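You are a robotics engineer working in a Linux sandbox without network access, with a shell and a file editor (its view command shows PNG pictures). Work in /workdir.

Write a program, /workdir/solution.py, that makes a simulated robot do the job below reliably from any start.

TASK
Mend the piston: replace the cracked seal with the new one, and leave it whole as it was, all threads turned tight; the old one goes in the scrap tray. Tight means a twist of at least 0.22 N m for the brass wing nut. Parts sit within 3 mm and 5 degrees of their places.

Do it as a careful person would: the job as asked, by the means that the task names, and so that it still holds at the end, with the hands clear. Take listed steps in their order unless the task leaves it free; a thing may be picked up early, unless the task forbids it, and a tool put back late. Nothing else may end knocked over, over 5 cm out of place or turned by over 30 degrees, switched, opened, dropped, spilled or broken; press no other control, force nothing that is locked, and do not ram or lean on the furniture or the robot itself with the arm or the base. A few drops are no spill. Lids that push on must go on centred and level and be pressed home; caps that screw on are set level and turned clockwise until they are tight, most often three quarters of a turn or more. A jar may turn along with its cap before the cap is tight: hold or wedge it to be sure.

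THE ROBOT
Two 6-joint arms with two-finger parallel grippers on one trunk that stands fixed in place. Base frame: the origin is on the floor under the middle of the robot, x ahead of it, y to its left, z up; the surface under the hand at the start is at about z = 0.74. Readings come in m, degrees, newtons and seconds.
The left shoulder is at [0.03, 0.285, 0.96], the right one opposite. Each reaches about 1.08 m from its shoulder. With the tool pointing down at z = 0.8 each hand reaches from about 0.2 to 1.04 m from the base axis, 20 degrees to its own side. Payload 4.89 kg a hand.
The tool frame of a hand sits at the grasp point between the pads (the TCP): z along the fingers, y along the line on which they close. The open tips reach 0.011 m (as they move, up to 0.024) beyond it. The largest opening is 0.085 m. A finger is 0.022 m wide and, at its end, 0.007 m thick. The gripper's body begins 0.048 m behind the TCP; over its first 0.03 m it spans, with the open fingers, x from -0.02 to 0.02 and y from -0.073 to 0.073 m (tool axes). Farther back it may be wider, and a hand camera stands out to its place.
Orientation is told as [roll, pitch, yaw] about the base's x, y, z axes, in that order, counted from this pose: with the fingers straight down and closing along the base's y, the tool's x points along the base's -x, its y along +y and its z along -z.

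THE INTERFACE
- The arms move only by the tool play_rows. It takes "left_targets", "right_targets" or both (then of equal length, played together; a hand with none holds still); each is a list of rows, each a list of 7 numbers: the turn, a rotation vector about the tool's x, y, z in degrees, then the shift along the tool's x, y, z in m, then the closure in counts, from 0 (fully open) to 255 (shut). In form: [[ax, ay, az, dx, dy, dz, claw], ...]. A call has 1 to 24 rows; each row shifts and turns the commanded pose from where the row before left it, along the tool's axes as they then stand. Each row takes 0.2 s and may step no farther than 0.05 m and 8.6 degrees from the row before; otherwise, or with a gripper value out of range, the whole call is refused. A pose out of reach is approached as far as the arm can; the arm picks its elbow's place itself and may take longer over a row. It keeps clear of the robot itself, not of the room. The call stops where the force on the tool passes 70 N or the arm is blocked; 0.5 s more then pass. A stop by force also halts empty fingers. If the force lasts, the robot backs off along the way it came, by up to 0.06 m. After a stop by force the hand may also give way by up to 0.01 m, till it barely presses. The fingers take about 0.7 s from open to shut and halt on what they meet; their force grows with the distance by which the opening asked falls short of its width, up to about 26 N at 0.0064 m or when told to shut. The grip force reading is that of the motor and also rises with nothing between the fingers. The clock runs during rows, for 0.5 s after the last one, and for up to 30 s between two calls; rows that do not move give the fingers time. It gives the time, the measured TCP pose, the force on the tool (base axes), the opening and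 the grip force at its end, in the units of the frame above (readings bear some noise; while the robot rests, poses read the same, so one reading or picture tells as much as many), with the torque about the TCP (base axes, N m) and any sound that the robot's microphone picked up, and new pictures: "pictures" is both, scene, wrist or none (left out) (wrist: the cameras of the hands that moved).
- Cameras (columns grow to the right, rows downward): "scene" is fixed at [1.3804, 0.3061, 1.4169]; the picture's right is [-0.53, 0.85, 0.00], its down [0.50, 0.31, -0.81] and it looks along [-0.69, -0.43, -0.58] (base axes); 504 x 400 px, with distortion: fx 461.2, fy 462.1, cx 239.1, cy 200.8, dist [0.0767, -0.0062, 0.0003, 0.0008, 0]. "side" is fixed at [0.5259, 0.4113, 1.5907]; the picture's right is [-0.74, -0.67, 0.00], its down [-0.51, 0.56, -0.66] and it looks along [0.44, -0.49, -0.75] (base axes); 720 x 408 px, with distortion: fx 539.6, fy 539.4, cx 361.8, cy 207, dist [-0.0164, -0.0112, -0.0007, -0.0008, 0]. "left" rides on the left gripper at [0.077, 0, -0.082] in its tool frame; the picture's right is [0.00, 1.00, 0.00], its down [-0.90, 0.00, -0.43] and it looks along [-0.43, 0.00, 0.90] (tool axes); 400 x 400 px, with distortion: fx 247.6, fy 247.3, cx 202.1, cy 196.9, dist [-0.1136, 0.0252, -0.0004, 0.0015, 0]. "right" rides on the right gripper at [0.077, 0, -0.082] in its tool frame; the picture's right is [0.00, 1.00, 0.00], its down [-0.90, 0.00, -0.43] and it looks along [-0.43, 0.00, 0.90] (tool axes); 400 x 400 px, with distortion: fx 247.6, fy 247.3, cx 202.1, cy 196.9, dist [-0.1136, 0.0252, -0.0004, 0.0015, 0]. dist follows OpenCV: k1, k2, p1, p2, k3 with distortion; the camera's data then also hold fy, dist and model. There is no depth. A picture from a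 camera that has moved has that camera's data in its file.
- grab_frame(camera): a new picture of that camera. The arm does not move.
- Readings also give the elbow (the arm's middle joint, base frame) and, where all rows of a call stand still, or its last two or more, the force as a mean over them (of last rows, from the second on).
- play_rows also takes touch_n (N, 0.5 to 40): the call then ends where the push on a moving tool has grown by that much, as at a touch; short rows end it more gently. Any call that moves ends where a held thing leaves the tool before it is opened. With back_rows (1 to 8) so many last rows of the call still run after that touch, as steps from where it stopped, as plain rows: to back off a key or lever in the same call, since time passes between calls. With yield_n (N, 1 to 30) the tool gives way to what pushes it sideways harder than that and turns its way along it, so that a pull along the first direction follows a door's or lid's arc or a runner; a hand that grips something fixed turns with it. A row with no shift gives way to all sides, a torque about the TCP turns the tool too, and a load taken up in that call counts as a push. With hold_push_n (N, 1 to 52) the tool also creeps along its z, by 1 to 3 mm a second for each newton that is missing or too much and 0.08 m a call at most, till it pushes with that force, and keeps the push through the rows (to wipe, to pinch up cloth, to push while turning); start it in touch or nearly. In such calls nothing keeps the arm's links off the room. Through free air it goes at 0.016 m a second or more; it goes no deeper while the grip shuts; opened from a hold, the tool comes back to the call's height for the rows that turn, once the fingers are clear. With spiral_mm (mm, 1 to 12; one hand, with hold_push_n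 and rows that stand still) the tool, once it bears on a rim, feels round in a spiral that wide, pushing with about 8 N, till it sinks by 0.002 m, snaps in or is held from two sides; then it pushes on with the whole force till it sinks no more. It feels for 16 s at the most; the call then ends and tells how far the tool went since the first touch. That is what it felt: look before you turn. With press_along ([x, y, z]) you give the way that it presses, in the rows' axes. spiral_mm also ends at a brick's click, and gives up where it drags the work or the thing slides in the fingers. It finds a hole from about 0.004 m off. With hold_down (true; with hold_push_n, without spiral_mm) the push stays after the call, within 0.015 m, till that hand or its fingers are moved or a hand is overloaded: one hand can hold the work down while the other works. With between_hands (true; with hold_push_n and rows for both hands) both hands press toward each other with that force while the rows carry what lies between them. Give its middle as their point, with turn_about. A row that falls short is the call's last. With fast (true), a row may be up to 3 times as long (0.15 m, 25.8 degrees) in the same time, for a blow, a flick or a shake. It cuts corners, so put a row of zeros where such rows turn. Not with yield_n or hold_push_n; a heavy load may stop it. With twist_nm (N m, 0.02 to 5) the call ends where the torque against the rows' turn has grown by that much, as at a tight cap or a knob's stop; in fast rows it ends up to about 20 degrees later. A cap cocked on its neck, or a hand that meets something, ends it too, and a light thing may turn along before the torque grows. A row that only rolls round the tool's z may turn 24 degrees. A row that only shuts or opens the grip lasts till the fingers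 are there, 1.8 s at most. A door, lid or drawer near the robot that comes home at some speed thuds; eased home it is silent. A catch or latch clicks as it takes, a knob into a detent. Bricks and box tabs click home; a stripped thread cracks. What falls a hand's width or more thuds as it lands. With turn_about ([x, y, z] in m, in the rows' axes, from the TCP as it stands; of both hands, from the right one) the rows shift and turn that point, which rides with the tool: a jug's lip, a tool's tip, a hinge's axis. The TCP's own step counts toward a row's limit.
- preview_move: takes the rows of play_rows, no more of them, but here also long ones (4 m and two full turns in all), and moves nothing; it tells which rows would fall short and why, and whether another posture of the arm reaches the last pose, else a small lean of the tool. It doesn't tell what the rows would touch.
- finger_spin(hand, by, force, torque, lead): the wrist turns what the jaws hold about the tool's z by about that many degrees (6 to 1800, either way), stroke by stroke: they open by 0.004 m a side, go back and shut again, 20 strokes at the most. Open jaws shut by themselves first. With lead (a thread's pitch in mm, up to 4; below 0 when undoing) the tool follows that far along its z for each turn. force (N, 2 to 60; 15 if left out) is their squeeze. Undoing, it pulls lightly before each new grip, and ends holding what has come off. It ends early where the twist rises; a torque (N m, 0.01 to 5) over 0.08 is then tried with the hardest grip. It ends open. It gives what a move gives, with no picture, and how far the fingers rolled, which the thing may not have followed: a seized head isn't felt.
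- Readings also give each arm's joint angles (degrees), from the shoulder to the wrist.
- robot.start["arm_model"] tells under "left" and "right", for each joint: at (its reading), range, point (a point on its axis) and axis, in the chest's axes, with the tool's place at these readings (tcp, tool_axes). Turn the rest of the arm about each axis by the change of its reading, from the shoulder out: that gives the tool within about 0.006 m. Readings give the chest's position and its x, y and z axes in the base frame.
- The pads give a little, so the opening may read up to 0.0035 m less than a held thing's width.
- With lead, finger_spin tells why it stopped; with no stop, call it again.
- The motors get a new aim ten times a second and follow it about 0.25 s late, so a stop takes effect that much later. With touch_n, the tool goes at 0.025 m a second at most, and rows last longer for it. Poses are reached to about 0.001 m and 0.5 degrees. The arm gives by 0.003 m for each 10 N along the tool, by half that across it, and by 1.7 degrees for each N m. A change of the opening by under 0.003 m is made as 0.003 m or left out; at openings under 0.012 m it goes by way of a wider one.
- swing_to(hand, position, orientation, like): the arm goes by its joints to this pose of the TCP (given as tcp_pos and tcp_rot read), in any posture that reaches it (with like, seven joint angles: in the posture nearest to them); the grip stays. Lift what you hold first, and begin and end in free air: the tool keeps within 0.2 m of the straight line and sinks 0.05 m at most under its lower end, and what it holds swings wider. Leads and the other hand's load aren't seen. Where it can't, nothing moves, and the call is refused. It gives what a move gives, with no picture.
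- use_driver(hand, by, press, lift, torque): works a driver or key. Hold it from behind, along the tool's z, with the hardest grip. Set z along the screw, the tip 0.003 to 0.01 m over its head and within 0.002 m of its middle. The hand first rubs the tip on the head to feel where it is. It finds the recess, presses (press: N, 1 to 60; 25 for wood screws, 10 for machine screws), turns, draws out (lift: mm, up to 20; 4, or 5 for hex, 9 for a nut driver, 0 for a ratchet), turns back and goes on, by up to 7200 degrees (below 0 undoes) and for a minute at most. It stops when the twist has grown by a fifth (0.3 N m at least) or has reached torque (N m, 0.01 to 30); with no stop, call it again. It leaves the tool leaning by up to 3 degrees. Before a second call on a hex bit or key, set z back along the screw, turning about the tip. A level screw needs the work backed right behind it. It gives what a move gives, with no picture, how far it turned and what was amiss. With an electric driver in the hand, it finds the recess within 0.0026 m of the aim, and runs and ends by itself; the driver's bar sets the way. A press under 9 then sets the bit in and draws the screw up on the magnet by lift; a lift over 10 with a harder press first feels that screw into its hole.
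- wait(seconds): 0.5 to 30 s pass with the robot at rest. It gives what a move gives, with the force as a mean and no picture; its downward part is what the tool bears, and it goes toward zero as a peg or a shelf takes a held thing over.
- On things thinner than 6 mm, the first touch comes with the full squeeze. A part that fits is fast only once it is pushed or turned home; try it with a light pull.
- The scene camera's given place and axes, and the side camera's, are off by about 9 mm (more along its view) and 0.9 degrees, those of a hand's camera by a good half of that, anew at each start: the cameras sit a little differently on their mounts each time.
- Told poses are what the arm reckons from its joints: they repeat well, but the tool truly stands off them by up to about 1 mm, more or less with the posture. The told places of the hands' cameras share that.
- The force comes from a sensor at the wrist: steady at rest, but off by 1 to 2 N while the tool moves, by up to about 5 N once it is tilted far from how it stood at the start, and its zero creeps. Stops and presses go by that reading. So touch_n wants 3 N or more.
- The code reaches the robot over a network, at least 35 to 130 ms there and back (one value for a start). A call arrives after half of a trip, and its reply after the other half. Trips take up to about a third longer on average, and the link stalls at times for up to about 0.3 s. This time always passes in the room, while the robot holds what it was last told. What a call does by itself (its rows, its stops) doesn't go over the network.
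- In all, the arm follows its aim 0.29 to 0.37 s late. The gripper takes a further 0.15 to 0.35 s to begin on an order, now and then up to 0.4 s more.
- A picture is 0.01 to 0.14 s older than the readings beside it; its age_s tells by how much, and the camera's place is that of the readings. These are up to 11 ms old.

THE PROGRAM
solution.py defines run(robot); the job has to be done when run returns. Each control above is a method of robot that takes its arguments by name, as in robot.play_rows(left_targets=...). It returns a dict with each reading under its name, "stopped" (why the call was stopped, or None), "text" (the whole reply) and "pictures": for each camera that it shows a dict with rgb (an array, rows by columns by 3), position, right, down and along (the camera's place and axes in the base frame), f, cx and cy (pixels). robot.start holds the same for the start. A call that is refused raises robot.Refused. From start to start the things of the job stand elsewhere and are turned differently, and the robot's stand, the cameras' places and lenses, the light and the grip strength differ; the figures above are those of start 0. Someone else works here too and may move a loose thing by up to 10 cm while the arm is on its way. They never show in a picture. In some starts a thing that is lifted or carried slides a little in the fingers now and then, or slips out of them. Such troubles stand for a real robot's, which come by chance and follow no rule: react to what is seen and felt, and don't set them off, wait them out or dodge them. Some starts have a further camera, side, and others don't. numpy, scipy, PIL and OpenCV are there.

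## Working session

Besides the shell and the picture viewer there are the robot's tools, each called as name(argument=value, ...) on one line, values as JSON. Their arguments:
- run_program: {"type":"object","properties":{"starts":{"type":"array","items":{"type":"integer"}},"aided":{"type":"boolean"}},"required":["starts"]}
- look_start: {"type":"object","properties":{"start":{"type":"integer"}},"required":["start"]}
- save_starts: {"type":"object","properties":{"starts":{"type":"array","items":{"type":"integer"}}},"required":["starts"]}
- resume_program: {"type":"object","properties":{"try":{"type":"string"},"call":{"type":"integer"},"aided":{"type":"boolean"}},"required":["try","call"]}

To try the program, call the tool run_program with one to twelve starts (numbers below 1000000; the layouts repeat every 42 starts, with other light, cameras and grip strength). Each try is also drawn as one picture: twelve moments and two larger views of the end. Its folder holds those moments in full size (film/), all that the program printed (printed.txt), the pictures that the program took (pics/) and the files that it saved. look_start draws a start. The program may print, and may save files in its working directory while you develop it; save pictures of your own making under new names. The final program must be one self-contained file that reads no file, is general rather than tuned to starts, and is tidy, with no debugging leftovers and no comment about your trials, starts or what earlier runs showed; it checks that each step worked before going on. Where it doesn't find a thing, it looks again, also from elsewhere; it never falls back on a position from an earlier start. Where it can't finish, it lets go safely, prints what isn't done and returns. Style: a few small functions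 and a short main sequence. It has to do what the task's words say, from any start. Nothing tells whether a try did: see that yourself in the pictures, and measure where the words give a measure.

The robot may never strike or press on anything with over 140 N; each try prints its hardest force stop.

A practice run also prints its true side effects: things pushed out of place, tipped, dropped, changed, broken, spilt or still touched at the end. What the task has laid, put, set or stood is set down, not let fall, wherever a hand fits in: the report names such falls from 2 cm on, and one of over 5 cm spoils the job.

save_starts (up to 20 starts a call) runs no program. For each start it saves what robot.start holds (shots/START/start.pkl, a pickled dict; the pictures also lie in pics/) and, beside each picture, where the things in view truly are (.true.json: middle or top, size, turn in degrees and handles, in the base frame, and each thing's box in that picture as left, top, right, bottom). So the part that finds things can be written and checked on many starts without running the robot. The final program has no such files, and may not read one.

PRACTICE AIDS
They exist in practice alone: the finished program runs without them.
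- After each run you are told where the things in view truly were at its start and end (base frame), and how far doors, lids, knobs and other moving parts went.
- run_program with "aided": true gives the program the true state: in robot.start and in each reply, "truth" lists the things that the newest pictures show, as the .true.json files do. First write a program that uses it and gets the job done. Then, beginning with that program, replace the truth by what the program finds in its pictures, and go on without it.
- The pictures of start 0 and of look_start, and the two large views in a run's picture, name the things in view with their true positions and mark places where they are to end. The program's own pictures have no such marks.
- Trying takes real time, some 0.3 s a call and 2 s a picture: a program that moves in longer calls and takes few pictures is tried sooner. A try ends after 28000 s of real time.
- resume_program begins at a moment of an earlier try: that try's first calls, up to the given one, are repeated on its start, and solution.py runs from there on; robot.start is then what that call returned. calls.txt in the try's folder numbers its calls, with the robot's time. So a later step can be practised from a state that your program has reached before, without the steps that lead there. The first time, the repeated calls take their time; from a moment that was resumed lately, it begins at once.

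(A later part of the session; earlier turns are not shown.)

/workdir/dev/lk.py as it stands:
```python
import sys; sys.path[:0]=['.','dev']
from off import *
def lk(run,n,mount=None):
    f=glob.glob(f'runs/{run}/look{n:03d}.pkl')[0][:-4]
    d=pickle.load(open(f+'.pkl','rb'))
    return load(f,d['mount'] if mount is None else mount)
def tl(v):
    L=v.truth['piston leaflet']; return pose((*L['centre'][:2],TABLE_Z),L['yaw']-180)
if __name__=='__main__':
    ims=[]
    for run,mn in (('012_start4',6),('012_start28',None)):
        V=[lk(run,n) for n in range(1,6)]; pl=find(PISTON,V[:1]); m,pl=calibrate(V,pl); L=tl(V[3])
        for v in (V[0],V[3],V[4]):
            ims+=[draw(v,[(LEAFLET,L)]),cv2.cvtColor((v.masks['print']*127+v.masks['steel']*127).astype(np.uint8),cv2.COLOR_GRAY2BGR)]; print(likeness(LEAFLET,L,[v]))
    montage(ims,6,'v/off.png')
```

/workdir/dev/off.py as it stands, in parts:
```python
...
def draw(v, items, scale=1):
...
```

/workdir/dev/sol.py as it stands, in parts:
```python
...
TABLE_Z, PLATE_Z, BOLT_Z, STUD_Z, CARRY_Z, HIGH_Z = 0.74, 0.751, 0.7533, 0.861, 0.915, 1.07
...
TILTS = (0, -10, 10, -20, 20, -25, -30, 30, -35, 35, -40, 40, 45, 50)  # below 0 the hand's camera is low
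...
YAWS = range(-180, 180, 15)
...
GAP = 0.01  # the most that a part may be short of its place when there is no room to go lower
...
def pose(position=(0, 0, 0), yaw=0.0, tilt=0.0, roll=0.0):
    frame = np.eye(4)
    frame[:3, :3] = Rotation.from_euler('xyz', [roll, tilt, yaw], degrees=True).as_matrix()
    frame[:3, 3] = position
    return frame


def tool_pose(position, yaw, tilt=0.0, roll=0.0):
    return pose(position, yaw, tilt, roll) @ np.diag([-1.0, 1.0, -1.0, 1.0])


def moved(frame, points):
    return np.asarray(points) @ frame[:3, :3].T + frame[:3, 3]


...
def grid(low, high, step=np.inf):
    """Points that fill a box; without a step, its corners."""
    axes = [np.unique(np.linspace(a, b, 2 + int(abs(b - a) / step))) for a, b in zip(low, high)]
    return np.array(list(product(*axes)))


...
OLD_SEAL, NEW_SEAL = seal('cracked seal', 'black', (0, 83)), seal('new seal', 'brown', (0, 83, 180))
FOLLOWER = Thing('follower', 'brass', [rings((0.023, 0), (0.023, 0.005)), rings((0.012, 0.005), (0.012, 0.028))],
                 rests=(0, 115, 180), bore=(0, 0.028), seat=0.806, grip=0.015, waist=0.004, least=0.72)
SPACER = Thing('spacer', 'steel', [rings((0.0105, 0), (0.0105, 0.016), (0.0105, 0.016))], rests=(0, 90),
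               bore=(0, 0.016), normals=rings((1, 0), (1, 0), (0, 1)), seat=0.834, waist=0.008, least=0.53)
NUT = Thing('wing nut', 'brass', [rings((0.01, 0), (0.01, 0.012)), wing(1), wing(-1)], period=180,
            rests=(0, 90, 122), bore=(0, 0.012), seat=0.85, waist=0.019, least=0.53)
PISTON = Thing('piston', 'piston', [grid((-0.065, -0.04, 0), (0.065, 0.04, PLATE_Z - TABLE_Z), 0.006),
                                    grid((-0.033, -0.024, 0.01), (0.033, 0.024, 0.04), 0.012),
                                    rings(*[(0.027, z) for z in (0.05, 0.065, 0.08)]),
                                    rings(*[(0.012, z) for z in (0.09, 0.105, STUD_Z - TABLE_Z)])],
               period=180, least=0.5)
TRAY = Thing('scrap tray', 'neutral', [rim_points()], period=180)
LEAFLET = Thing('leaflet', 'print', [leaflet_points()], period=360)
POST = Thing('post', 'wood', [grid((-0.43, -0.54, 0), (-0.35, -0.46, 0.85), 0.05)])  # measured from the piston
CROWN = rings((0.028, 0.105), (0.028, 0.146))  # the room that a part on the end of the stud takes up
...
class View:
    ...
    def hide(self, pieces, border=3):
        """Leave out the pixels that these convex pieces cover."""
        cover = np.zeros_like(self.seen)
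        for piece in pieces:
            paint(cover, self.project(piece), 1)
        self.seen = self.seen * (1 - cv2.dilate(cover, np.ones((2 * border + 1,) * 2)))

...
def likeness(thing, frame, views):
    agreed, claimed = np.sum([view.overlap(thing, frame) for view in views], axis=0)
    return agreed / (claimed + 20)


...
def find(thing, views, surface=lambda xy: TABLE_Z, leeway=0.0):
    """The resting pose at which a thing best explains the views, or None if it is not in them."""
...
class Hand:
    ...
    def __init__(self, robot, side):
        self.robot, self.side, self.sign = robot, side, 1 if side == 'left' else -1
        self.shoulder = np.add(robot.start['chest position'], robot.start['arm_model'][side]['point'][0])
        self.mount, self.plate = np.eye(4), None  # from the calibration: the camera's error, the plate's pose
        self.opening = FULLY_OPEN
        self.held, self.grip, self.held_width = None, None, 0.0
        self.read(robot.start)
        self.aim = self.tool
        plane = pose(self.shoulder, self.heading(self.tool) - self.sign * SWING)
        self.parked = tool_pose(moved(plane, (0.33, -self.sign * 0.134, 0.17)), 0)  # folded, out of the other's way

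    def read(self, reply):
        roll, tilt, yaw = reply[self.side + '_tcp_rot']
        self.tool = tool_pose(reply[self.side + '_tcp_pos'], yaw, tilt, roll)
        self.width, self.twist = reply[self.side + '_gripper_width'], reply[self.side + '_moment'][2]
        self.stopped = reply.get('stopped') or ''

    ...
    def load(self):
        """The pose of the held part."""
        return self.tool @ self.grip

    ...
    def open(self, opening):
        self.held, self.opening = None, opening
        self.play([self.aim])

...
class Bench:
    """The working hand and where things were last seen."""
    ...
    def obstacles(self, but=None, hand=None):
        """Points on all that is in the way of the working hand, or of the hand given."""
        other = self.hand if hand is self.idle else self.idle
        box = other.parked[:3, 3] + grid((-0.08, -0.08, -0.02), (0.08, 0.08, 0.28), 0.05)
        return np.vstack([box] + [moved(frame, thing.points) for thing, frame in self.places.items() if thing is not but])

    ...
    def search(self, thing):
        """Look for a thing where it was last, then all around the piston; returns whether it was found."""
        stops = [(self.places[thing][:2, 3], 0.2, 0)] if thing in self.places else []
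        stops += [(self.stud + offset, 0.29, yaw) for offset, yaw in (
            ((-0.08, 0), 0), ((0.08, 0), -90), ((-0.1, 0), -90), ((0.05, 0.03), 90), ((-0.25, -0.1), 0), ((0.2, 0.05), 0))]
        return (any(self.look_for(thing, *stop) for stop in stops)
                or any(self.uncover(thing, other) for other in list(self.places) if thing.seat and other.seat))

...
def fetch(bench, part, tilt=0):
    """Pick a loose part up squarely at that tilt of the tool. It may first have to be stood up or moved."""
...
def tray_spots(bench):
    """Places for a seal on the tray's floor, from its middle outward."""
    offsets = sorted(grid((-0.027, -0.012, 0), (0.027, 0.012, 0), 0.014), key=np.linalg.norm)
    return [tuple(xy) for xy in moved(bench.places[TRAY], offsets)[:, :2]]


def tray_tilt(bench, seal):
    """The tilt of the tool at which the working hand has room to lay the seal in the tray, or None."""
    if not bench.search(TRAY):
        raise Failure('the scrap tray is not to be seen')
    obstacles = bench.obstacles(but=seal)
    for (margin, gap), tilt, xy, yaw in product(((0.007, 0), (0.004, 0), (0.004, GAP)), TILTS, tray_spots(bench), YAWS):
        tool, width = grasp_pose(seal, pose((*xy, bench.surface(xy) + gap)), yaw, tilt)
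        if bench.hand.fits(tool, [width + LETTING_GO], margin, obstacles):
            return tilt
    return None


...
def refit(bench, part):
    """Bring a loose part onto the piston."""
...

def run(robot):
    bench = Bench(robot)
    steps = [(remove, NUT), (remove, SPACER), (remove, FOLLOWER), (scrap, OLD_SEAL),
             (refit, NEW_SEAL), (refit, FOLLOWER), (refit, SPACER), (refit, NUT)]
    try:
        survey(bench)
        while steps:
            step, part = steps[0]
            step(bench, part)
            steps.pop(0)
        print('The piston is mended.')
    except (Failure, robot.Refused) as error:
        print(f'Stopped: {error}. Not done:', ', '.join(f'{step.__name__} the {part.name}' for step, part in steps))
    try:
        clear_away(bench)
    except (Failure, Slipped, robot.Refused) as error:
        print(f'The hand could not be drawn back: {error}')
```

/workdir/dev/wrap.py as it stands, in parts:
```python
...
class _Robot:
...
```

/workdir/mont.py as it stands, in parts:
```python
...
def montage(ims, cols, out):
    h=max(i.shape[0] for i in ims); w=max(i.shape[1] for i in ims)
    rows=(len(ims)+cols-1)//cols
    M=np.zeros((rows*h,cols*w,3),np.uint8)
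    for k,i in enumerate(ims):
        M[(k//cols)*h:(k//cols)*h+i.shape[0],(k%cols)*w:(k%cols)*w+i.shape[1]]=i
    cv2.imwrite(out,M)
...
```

View /workdir/runs/021_start117/film.png

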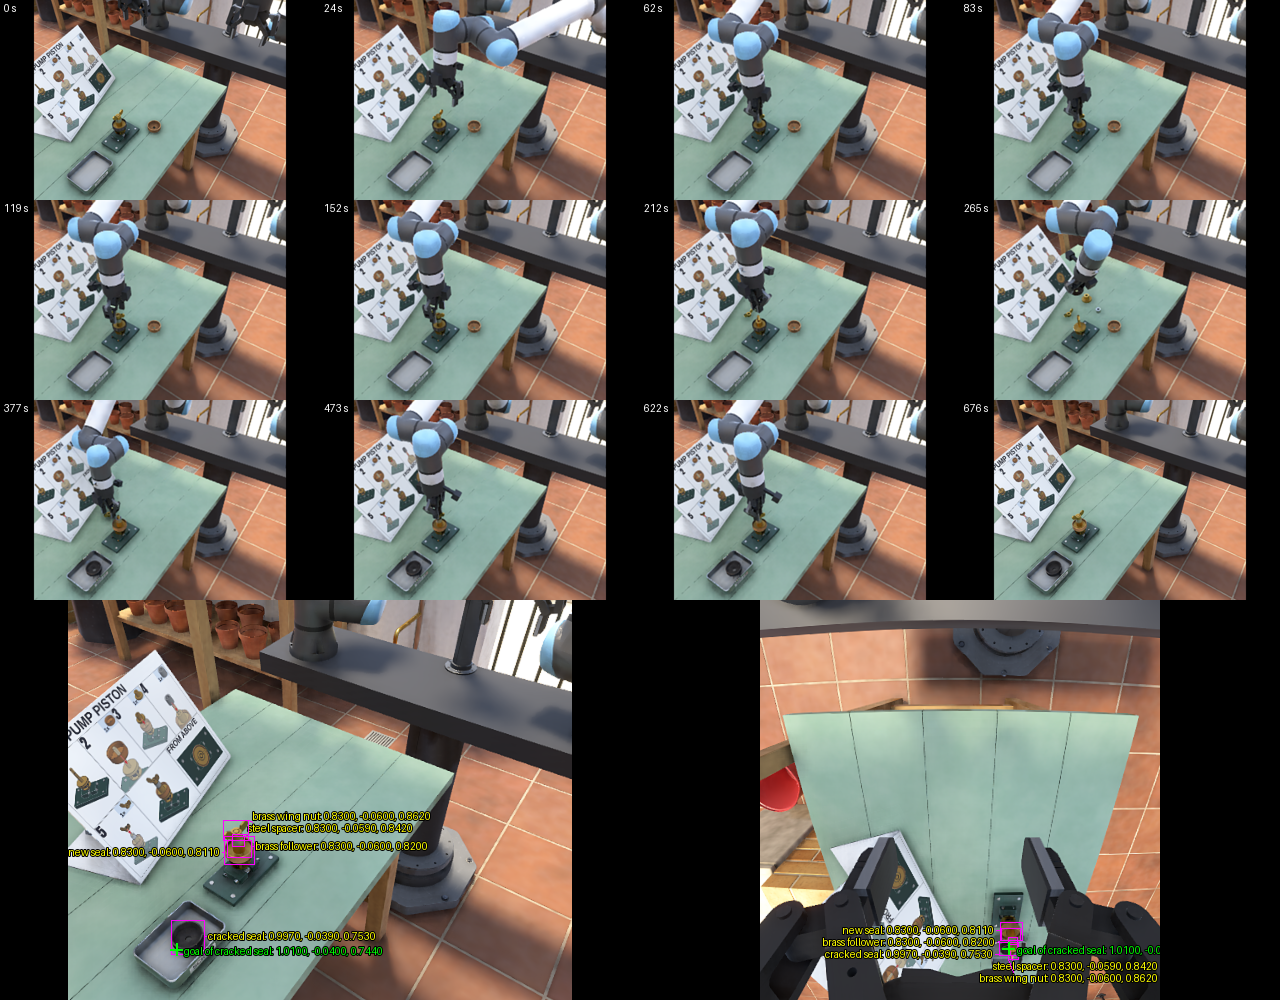

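```bash
cd /workdir && awk '$1>384 && $1<470' runs/021_start117/log.txt | cut -c1-250; grep -n "CAL" runs/020_start117/log.txt; sed -n 160,170p runs/020_start117/calls.txt | cut -c1-200
```

```text
 384.4 c197    play r 8  [750.7 -60.3 1030.4] [0.1 0.2] e [0.2 -0.2 0.4] F [0.0 -0.7 0.0] Mz 0.01 w 84.8 q4 51 
 384.4 c198    look 17
 384.4 c198    SPOT wing nut 0.79 [769.7 -197.7 750.0] tilt 90 yaw -8 ('err [-0.3 1.3 0.0]', 90, 172.0)
 384.4 c198    >> fetch wing nut
 384.4 c198      >> pick_up wing nut
 389.0 c199        play r 17  [768.9 -202.5 838.4] [81.4 9.8] e [-0.1 -0.4 -0.1] F [-0.7 -1.4 0.8] Mz 0.00 w 84.8 q4 72 
 389.0 c200        look 18
 389.0 c200        SPOT wing nut 0.86 [771.0 -198.8 750.0] tilt 90 yaw -7 ('err [1.0 0.2 0.0]', 90, 172.0)
 389.0 c200        >> take wing nut
 390.5 c201          play r 2  [770.4 -203.2 814.0] [82.8 10.2] e [-0.0 -0.1 0.5] F [-0.7 -1.6 0.4] Mz 0.03 w 77.9 q4 73 
 393.6 c202          play r 12 {'touch_n': 4} [770.7 -203.1 763.5] [82.8 10.1] e [0.3 0.0 0.0] F [-0.7 -1.4 0.3] Mz 0.03 w 77.9 q4 74 
 395.2 c203          play r 1  [770.6 -203.1 765.6] [82.7 10.1] e [0.2 0.1 2.2] F [0.7 -1.8 4.4] Mz 0.00 w 0.0 q4 74 
 397.5 c204          play r 1  [770.4 -203.1 765.5] [82.8 10.1] e [-0.0 0.1 2.1] F [-0.6 -1.7 0.3] Mz 0.01 w 78.3 q4 74 
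 399.8 c205          play r 8  [770.4 -203.1 915.0] [82.8 10.1] e [-0.0 0.1 0.0] F [-0.7 -1.2 0.3] Mz 0.01 w 78.3 q4 68 
 399.8 c205          << take False
 399.8 c205      >> pick_up wing nut
 401.3 c206        play r 4  [770.6 -202.9 838.7] [82.8 10.1] e [0.2 0.2 0.2] F [-0.7 -1.5 0.8] Mz 0.03 w 85.3 q4 72 
 401.3 c207        look 19
 401.3 c207        SPOT wing nut 0.79 [867.1 -194.1 750.0] tilt 90 yaw 7 ('err [0.1 0.9 1.0]', 90, -178.0)
 401.3 c207      >> pick_up wing nut
 404.7 c208        play r 11  [867.5 -195.6 839.1] [96.6 20.2] e [0.2 -0.0 -0.3] F [-1.4 -2.3 0.8] Mz 0.06 w 85.3 q4 46 
 404.7 c209        look 20
 404.7 c209        SPOT wing nut 0.83 [868.8 -194.6 750.0] tilt 90 yaw 5 ('err [1.8 0.4 1.0]', 90, -178.0)
 404.7 c209        >> take wing nut
 406.3 c210          play r 2  [868.3 -196.3 814.5] [95.7 20.1] e [-0.6 -0.2 0.1] F [-1.3 -2.3 1.2] Mz 0.08 w 78.3 q4 46 
 409.2 c211          play r 11 {'touch_n': 4} [868.3 -196.3 764.5] [95.7 20.1] e [-0.6 -0.1 0.1] F [-1.6 -2.3 1.1] Mz 0.09 w 78.3 q4 48 
 411.4 c212          play r 1  [869.6 -195.8 766.9] [95.3 20.2] e [0.7 0.3 2.5] F [-2.4 -1.6 6.7] Mz 0.07 w 18.5 q4 47 
 413.5 c213          play r 1  [869.5 -195.8 766.8] [95.3 20.2] e [0.6 0.3 2.4] F [-1.4 -2.4 0.8] Mz 0.08 w 78.3 q4 47 
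 415.8 c214          play r 8  [868.6 -196.4 914.4] [95.3 20.1] e [-0.3 -0.3 -0.6] F [-1.5 -2.5 0.8] Mz 0.06 w 78.3 q4 39 
 415.8 c214          << take False
 415.8 c214      >> pick_up wing nut
 417.4 c215        play r 4  [868.6 -196.5 839.7] [95.3 20.2] e [-0.3 -0.4 0.3] F [-1.3 -2.3 1.3] Mz 0.06 w 85.3 q4 45 
 417.4 c216        look 21
 417.4 c216        SPOT wing nut 0.66 [867.8 -172.5 752.2] tilt 0 yaw 77 ('err [0.8 0.5 0.2]', 0, -104.0)
 417.4 c216        >> take wing nut
 420.9 c217          play r 11  [868.1 -169.8 817.1] [76.7 10.1] e [-0.4 -0.5 -0.2] F [-0.7 -1.5 0.4] Mz 0.03 w 46.4 q4 41 
 423.9 c218          play r 12 {'touch_n': 4} [868.3 -169.5 767.6] [76.7 10.0] e [-0.2 -0.2 0.3] F [-0.8 -1.7 1.1] Mz 0.01 w 46.4 q4 43 
 425.4 c219          play r 1  [868.3 -169.5 767.7] [76.7 10.0] e [-0.2 -0.2 0.4] F [-0.6 -1.5 1.0] Mz 0.00 w 19.5 q4 43 
 425.4 c219          << take True
 427.6 c220        play r 8  [868.3 -169.6 915.2] [76.7 10.0] e [-0.2 -0.3 0.2] F [-0.6 -1.5 -0.3] Mz 0.00 w 19.5 q4 32 
 427.6 c220      >> set_down
 432.6 c221        play r 16  [773.6 -180.3 802.6] [0.3 10.0] e [0.1 -0.2 -0.1] F [0.5 -0.4 -0.2] Mz 0.01 w 19.5 q4 65 
 435.1 c222        play r 11 {'touch_n': 4} [773.9 -180.4 767.5] [0.3 10.0] e [0.4 -0.3 9.8] F [0.5 -0.4 1.2] Mz 0.01 w 19.5 q4 66 stopped in row 10 (right hand): the force on the tool changed by as much as was asked; the commanded pose now lies on t
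 436.4 c223        play r 1  [773.9 -180.4 767.5] [0.3 10.0] e [0.4 -0.3 0.0] F [0.5 -0.5 0.2] Mz 0.02 w 28.8 q4 66 
 438.7 c224        play r 8  [773.8 -180.6 915.1] [0.3 9.9] e [0.3 -0.5 0.1] F [0.7 -0.9 -0.3] Mz 0.00 w 28.8 q4 58 
 438.7 c224        << set_down True
 438.7 c224      >> pick_up wing nut
 440.8 c225        play r 4  [770.3 -180.8 840.6] [0.1 -0.2] e [-0.6 -0.4 0.0] F [-0.1 -0.6 0.2] Mz 0.04 w 85.3 q4 75 
 440.8 c226        look 22
 440.8 c226        SPOT wing nut 0.73 [770.2 -180.7 752.2] tilt 0 yaw -0 ('err [1.2 -0.7 0.2]', 0, 180.0)
 440.8 c226        >> take wing nut
 442.9 c227          play r 2  [770.2 -180.8 815.7] [0.1 -0.2] e [-0.0 -0.1 -0.1] F [-0.1 -0.8 0.2] Mz 0.02 w 46.4 q4 76 
 445.8 c228          play r 11 {'touch_n': 4} [770.4 -181.1 765.8] [0.1 -0.2] e [0.1 -0.3 0.0] F [-0.3 -0.5 0.7] Mz 0.04 w 46.4 q4 77 
 447.2 c229          play r 1  [770.4 -181.2 765.9] [0.1 -0.2] e [0.2 -0.4 0.1] F [-0.5 -0.4 0.6] Mz 0.04 w 19.5 q4 77 
 447.2 c229          << take True
 450.4 c231        play r 2  [769.9 -181.1 915.2] [0.1 -0.2] e [0.2 -0.1 -0.2] F [-0.1 -0.6 0.1] Mz 0.01 w 0.0 q4 71 
 450.4 c231        play r 8  [769.9 -181.1 915.2] [0.1 -0.2] e [-0.3 -0.3 0.2] F [-0.1 -0.6 0.1] Mz 0.01 w 0.0 q4 71 
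 450.4 c231        SLIPPED in pick_up
 450.4 c231      SLIPPED in fetch
 452.3 c232    play r 6  [750.5 -60.0 1029.9] [0.1 0.1] e [0.0 0.1 -0.1] F [0.3 -0.5 0.5] Mz -0.01 w 85.3 q4 51 
 452.3 c233    look 23
 452.3 c233    SPOT wing nut 0.64 [771.2 -178.5 752.2] tilt 0 yaw -9 ('err [1.2 0.5 0.2]', 0, 172.0)
 452.3 c233    >> fetch wing nut
 452.3 c233      >> pick_up wing nut
 455.3 c234        play r 9  [771.4 -178.5 840.9] [-8.9 0.1] e [0.2 0.0 0.1] F [0.3 -0.8 0.3] Mz 0.01 w 85.3 q4 74 
 455.3 c235        look 24
 455.3 c235        SPOT wing nut 0.71 [770.9 -180.0 752.2] tilt 0 yaw 172 ('err [0.9 -1.0 0.2]', 0, 172.0)
 455.3 c235        >> take wing nut
 457.4 c236          play r 2  [771.3 -180.0 816.0] [-8.5 0.1] e [0.4 -0.0 0.2] F [0.1 -0.8 0.2] Mz 0.00 w 46.4 q4 75 
 460.4 c237          play r 12 {'touch_n': 4} [771.2 -180.5 766.2] [-8.5 0.1] e [0.3 -0.5 0.4] F [-0.3 -0.9 0.0] Mz 0.02 w 46.4 q4 77 
 462.5 c238          play r 1  [771.2 -180.5 766.2] [-8.5 0.1] e [0.3 -0.5 0.4] F [-0.2 -0.9 0.2] Mz 0.02 w 19.5 q4 77 
 462.5 c238          << take True
 464.8 c239        play r 8  [771.5 -180.1 914.6] [-8.5 0.1] e [0.6 -0.1 -0.4] F [0.2 -0.6 -0.4] Mz 0.01 w 19.5 q4 70 
 464.8 c239    >> slide_on
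 466.7 c240      play r 6  [831.2 -59.8 894.8] [17.1 0.2] e [0.4 0.2 -0.4] F [-0.1 -0.6 -0.1] Mz 0.01 w 19.5 q4 42 
 468.1 c241      play r 4 {'touch_n': 4} [831.3 -60.1 885.4] [17.0 0.1] e [0.5 -0.1 4.2] F [-0.4 -0.9 1.0] Mz 0.01 w 19.5 q4 43 stopped in row 4 (right hand): the force on the tool changed by as much as was asked; the commanded pose now lies on the r
 468.1 c241      >> tighten
 469.0 c242        play r 1  [831.3 -60.1 885.4] [17.0 0.1] e [0.5 -0.1 1.0] F [-0.2 -0.8 2.7] Mz 0.02 w 19.5 q4 43 
17:  29.0 c14      CAL [830.0 -59.3] mount [3.0 -0.9 -1.8] [[0.83, -0.06, 0.862]]
33:  48.6 c23      CAL [830.6 -59.8] mount [0.5 -2.4 -4.9] [[0.83, -0.06, 0.862]]
160 310.3 s play_rows
161 310.3 s grab_frame
162 311.6 s play_rows
163 314.5 s play_rows
164 315.9 s play_rows
165 318.0 s play_rows
166 320.1 s play_rows
167 321.1 s play_rows
168 323.1 s play_rows
169 323.1 s grab_frame
170 328.9 s play_rows
```

```bash
cd /workdir && python3 - <<'E'
import pickle,numpy as np
s=open('dev/sol.py').read()
def rep(a,b,n=1):
    global s
    assert s.count(a)==n,(a,s.count(a)); s=s.replace(a,b)
rep("""    obstacles = bench.obstacles(but=seal)
    for (margin, gap), tilt, xy, yaw in product(((0.007, 0), (0.004, 0), (0.004, GAP)), TILTS, tray_spots(bench), YAWS):
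""","""    obstacles, middle = bench.obstacles(but=seal), bench.places[TRAY][:2, 3]
    choices = sorted(product(TILTS, tray_spots(bench)), key=lambda c: abs(c[0]) + 1000 * np.linalg.norm(c[1] - middle))
    for (margin, gap), (tilt, xy), yaw in product(((0.007, 0), (0.004, 0), (0.004, GAP)), choices, YAWS):
""")
open('dev/sol.py','w').write(s)
st=pickle.load(open('shots/33/start.pkl','rb'))
d=pickle.load(open('runs/020_start117/look015.pkl','rb'))
am={k:{'point':[list(map(float,st['arm_model'][k]['point'][0]))]} for k in ('left','right')}
open('dev/e13.py','w').write(f'''

def run(robot):
    r = _Robot(robot); r.start = dict(robot.start, arm_model={am!r})
    bench = Bench(r); bench.hand, bench.idle = bench.idle, bench.hand; bench.main = bench.hand
    bench.idle.parked = bench.idle.tool
    bench.hand.parked = tool_pose((0.33, -0.19, 1.13), 0)
    bench.hand.mount = np.array({d['mount'].tolist()!r}); bench.hand.opening = 0
    bench.hand.plate = bench.places[PISTON] = pose((0.8306, -0.0598, TABLE_Z))
    bench.places[POST] = pose((*bench.stud, TABLE_Z)); bench.places[LEAFLET] = pose((0.7893, -0.3561, TABLE_Z), 17)
    bench.places[TRAY] = pose((1.01, -0.04, TABLE_Z)); bench.places[NUT] = pose((0.7706, -0.1803, TABLE_Z))
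    bench.places[SPACER] = pose((0.68, -0.09, TABLE_Z)); bench.places[OLD_SEAL] = pose((1.009, -0.039, TABLE_Z + 0.004))
    bench.edge = cv2.convexHull((bench.stud + grid((-0.35, -0.3), (0.3, 0.2))).astype(np.float32))
    print(bench.search(FOLLOWER), [t.name for t in bench.places])
    refit(bench, FOLLOWER); refit(bench, SPACER); fetch(bench, NUT); print('done')
''')
E
cat dev/sol.py dev/wrap.py dev/e13.py > solution.py
(timeout 570 python3 dev/feas4.py $(seq 0 2 41) > /tmp/f0.txt 2>&1 & timeout 570 python3 dev/feas4.py $(seq 1 2 41) > /tmp/f1.txt 2>&1; wait); cat /tmp/f0.txt /tmp/f1.txt | sort -n | sed 's/^\([0-9]*\).*\(grip.*\)/\1 \2/'
```

```text
0 grip -30 t-35) tray (0.16 0.03 y-30 t-35) new seal y0 t-10 o79 15.0s
1 grip  y0 t-30) tray (0.17 0.02 y-15 t-30) 5.4s
2 grip  y0 t-20) tray (0.17 0.02 y0 t-20) 5.5s
3 grip y-60 t30) tray (0.16 0.02 y180 t30) new seal y45 t10 o79 17.7s
4 grip  y0 t-20) tray (0.17 0.02 y-15 t-20) new seal y15 t0 o79 4.7s
5 grip  y0 t-20) tray (0.17 0.02 y-15 t-20) 3.7s
6 grip  y0 t-20) tray (0.17 0.02 y-15 t-20) 5.7s
7 grip  y0 t-40) tray (0.17 0.03 y-60 t-40) 5.0s
8 grip  y0 t-40) tray (0.17 0.03 y-60 t-40) 4.4s
9 grip  y0 t-10) tray (0.18 0.02 y0 t-10) 4.7s
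10 grip  y0 t-20) tray (0.17 0.02 y0 t-20) 4.9s
11 grip  y0 t-30) tray (0.17 0.02 y-15 t-30) 4.9s
12 grip  y0 t-40) tray (0.17 0.03 y-60 t-40) 4.7s
13 grip  y0 t-30) tray (0.17 0.02 y-15 t-30) 3.7s
14 grip  y0 t-20) tray (0.17 0.02 y0 t-20) 5.9s
15 grip  y0 t-30) tray (0.17 0.02 y-15 t-30) 4.7s
16 grip  y0 t-30) tray (0.17 0.02 y-15 t-30) 4.3s
17 grip  y0 t-30) tray (0.17 0.02 y-15 t-30) 6.4s
18 grip  y0 t-30) tray (0.17 0.02 y-15 t-30) 7.2s
19 grip  y0 t-30) tray (0.17 0.02 y-15 t-30) 4.8s
20 grip  y0 t-30) tray (0.17 0.02 y-15 t-30) 4.0s
21 grip  y0 t-20) tray (0.17 0.02 y0 t-20) 4.0s
22 grip  y0 t-25) tray (0.17 0.02 y15 t-25) 6.6s
23 grip  y0 t-30) tray (0.17 0.02 y-15 t-30) 5.0s
24 grip  y0 t-20) tray (0.17 0.02 y-15 t-20) 3.7s
25 grip  y0 t-20) tray (0.17 0.02 y0 t-20) 4.2s
26 grip  y0 t-30) tray (0.17 0.02 y-15 t-30) 4.6s
27 grip  y0 t-20) tray (0.17 0.02 y0 t-20) 4.6s
28 grip 9 y0 t40) tray (0.15 0.02 y-180 t40) SWAP 16.9s
29 grip  y0 t-20) tray (0.17 0.02 y0 t-20) 4.1s
30 grip  y0 t-20) tray (0.17 0.02 y0 t-20) 4.7s
31 grip  y0 t-20) tray (0.17 0.02 y-15 t-20) new seal y30 t0 o79 5.1s
32 grip  y0 t-40) tray (0.17 0.03 y-60 t-40) SWAP (-0.12 0.09 y0 t10) SWAP 8.6s
33 grip y-60 t30) tray (0.16 0.02 y180 t30) 12.9s
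34 grip  y0 t-30) tray (0.17 0.02 y-15 t-30) 4.4s
35 grip  y0 t-20) tray (0.17 0.02 y0 t-20) 5.3s
36 grip  y0 t-30) tray (0.17 0.02 y-15 t-30) 4.0s
37 grip  y0 t-30) tray (0.17 0.02 y-15 t-30) 4.3s
38 grip  y0 t-20) tray (0.17 0.02 y0 t-20) 4.3s
39 grip  y0 t-40) tray (0.17 0.03 y-60 t-40) 4.9s
40 grip  y0 t-20) tray (0.17 0.02 y0 t-20) new seal y0 t-10 o80 5.4s
41 grip  y0 t-30) tray (0.17 0.02 y-15 t-30) 4.1s
```

resume_program(try="020_start117", call=167, aided=true)

```text
start 117: the program crashed; ended at 415 s after 53 calls; force stops 0; side effects: none; picture: runs/022_start117/film.png
truly, at the start (base frame, m): new seal middle [0.718, 0.021, 0.749], turned 165.0 degrees; brass follower middle [0.83, -0.06, 0.82], turned 180.0 degrees; steel spacer middle [0.83, -0.06, 0.842], turned 180.0 degrees; brass wing nut middle [0.83, -0.06, 0.862], turned 180.0 degrees; cracked seal middle [0.83, -0.06, 0.811], turned 180.0 degrees; scrap top [1.01, -0.04, 0.744], turned 180.0 degrees; piston leaflet middle [0.79, -0.357, 0.873], turned -163.0 degrees
truly, at the end (base frame, m): new seal middle [0.83, -0.06, 0.811], turned 165.0 degrees; brass follower middle [0.768, -0.181, 0.757], turned -178.0 degrees; steel spacer middle [0.679, -0.089, 0.748], turned -178.0 degrees; brass wing nut middle [0.745, -0.18, 0.752], turned -71.0 degrees; cracked seal middle [1.009, -0.039, 0.753], turned 90.0 degrees; scrap top [1.01, -0.04, 0.744], turned 180.0 degrees; scrap tray middle [1.01, -0.04, 0.754], turned 180.0 degrees; piston leaflet middle [0.79, -0.357, 0.873], turned -163.0 degrees; letter e tile middle [1.35, 0.02, 0.789], turned 180.0 degrees; flower tile middle [1.375, -0.07, 0.789], turned 180.0 degrees
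False ['piston', 'post', 'leaflet', 'scrap tray', 'wing nut', 'spacer', 'cracked seal']
Traceback (most recent call last):
  File "solution.py", line 1141, in run
    refit(bench, FOLLOWER); refit(bench, SPACER); fetch(bench, NUT); print('done')
    ~~~~~^^^^^^^^^^^^^^^^^
  File "solution.py", line 1111, in inner
    r = fn(*a, **k)
  File "solution.py", line 1022, in refit
    fetch(bench, part)
    ~~~~~^^^^^^^^^^^^^
  File "solution.py", line 1111, in inner
    r = fn(*a, **k)
  File "solution.py", line 794, in fetch
    raise Failure(f'the {part.name} is not to be seen')
<run_path>.Failure: the follower is not to be seen
```

```bash
cd /workdir && grep -v play runs/022_start117/log.txt | cut -c1-160 | head -40; cat > dev/lk18.py <<'E'
from lk import *
ims=[]; FOLLOWER.least=0.1
for f in sorted(glob.glob('runs/022_start117/look*.pkl'))[:12]:
    n=int(f[-7:-4]); v=lk('022_start117',n)
    v.hide([moved(pose((0.8306,-0.0598,TABLE_Z)),p) for p in PISTON.pieces[1:]+[CROWN]]+[moved(pose((0.7893, -0.3561, TABLE_Z), 17),LEAFLET.points)])
    fr=find(FOLLOWER,[v]); ims.append(draw(v,[(FOLLOWER,fr)],1))
    print(n,fr is not None and ('%.2f'%likeness(FOLLOWER,fr,[v]),np.round(moved(fr,(0,0,0.014))*1000),round(np.degrees(np.arctan2(fr[1,0],fr[0,0])))))
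montage(ims,4,'v/off.png')
E
python3 dev/lk18.py
```

```text
 323.1 c2  look 1
 323.1 c2  NOT SEEN follower ([0.768, -0.181, 0.757], 118)
 323.1 c2  SPOT follower 0.65 [758.0 -172.3 754.0] tilt 180 yaw 0 ('err [-10.0 8.7 -3.0]', 118, -178.0)
 325.7 c4  look 2
 325.7 c4  NOT SEEN follower ([0.768, -0.181, 0.757], 118)
 330.1 c6  look 3
 330.1 c6  NOT SEEN follower ([0.768, -0.181, 0.757], 118)
 330.1 c6  SPOT follower 0.74 [760.9 -173.4 757.0] tilt 115 yaw -110 ('err [-7.1 7.6 0.0]', 118, -178.0)
 334.8 c8  look 4
 334.8 c8  NOT SEEN follower ([0.768, -0.181, 0.757], 118)
 338.7 c10  look 5
 338.7 c10  NOT SEEN follower ([0.768, -0.181, 0.757], 118)
 338.7 c10  SPOT follower 0.77 [766.4 -171.6 754.0] tilt 180 yaw 0 ('err [-1.6 9.4 -3.0]', 118, -178.0)
 342.7 c12  look 6
 342.7 c12  NOT SEEN follower ([0.768, -0.181, 0.757], 118)
 347.2 c14  look 7
 347.2 c14  NOT SEEN follower ([0.768, -0.181, 0.757], 118)
 347.2 c14  SPOT follower 0.73 [762.0 -178.9 757.0] tilt 115 yaw -125 ('err [-6.0 2.1 0.0]', 118, -178.0)
 351.9 c16  look 8
 351.9 c16  NOT SEEN follower ([0.768, -0.181, 0.757], 118)
 354.7 c18  look 9
 354.7 c18  NOT SEEN follower ([0.768, -0.181, 0.757], 118)
 354.7 c18  SPOT follower 0.69 [757.9 -174.9 757.0] tilt 115 yaw 114 ('err [-10.1 6.1 0.0]', 118, -178.0)
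 357.3 c20  look 10
 357.3 c20  NOT SEEN follower ([0.768, -0.181, 0.757], 118)
 360.3 c22  look 11
 360.3 c22  NOT SEEN follower ([0.768, -0.181, 0.757], 118)
 362.9 c24  look 12
 362.9 c24  NOT SEEN follower ([0.768, -0.181, 0.757], 118)
 365.3 c26  look 13
 365.3 c26  NOT SEEN follower ([0.768, -0.181, 0.757], 118)
 368.5 c28  look 14
 368.5 c28  NOT SEEN follower ([0.768, -0.181, 0.757], 118)
 368.5 c28  >> refit follower
 368.5 c28    >> fetch follower
 371.1 c30      look 15
 371.1 c30      NOT SEEN follower ([0.768, -0.181, 0.757], 118)
 377.1 c32      look 16
 377.1 c32      NOT SEEN follower ([0.768, -0.181, 0.757], 118)
 377.1 c32      SPOT follower 0.72 [759.1 -173.5 757.0] tilt 115 yaw -111 ('err [-8.9 7.5 0.0]', 118, -178.0)
1 ('0.73', array([ 766., -181.,  757.]), -9)
2 ('0.65', array([ 761., -176.,  757.]), 124)
3 ('0.79', array([ 767., -181.,  757.]), -11)
4 ('0.66', array([ 766., -176.,  757.]), -157)
5 ('0.80', array([ 769., -182.,  757.]), 6)
6 ('0.64', array([ 765., -176.,  757.]), -158)
7 ('0.74', array([ 759., -180.,  757.]), -117)
8 ('0.66', array([ 765., -176.,  757.]), -157)
9 ('0.70', array([ 759., -176.,  757.]), 112)
10 ('0.66', array([ 761., -176.,  757.]), 124)
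11 False
12 ('0.65', array([ 767., -175.,  757.]), -158)
```

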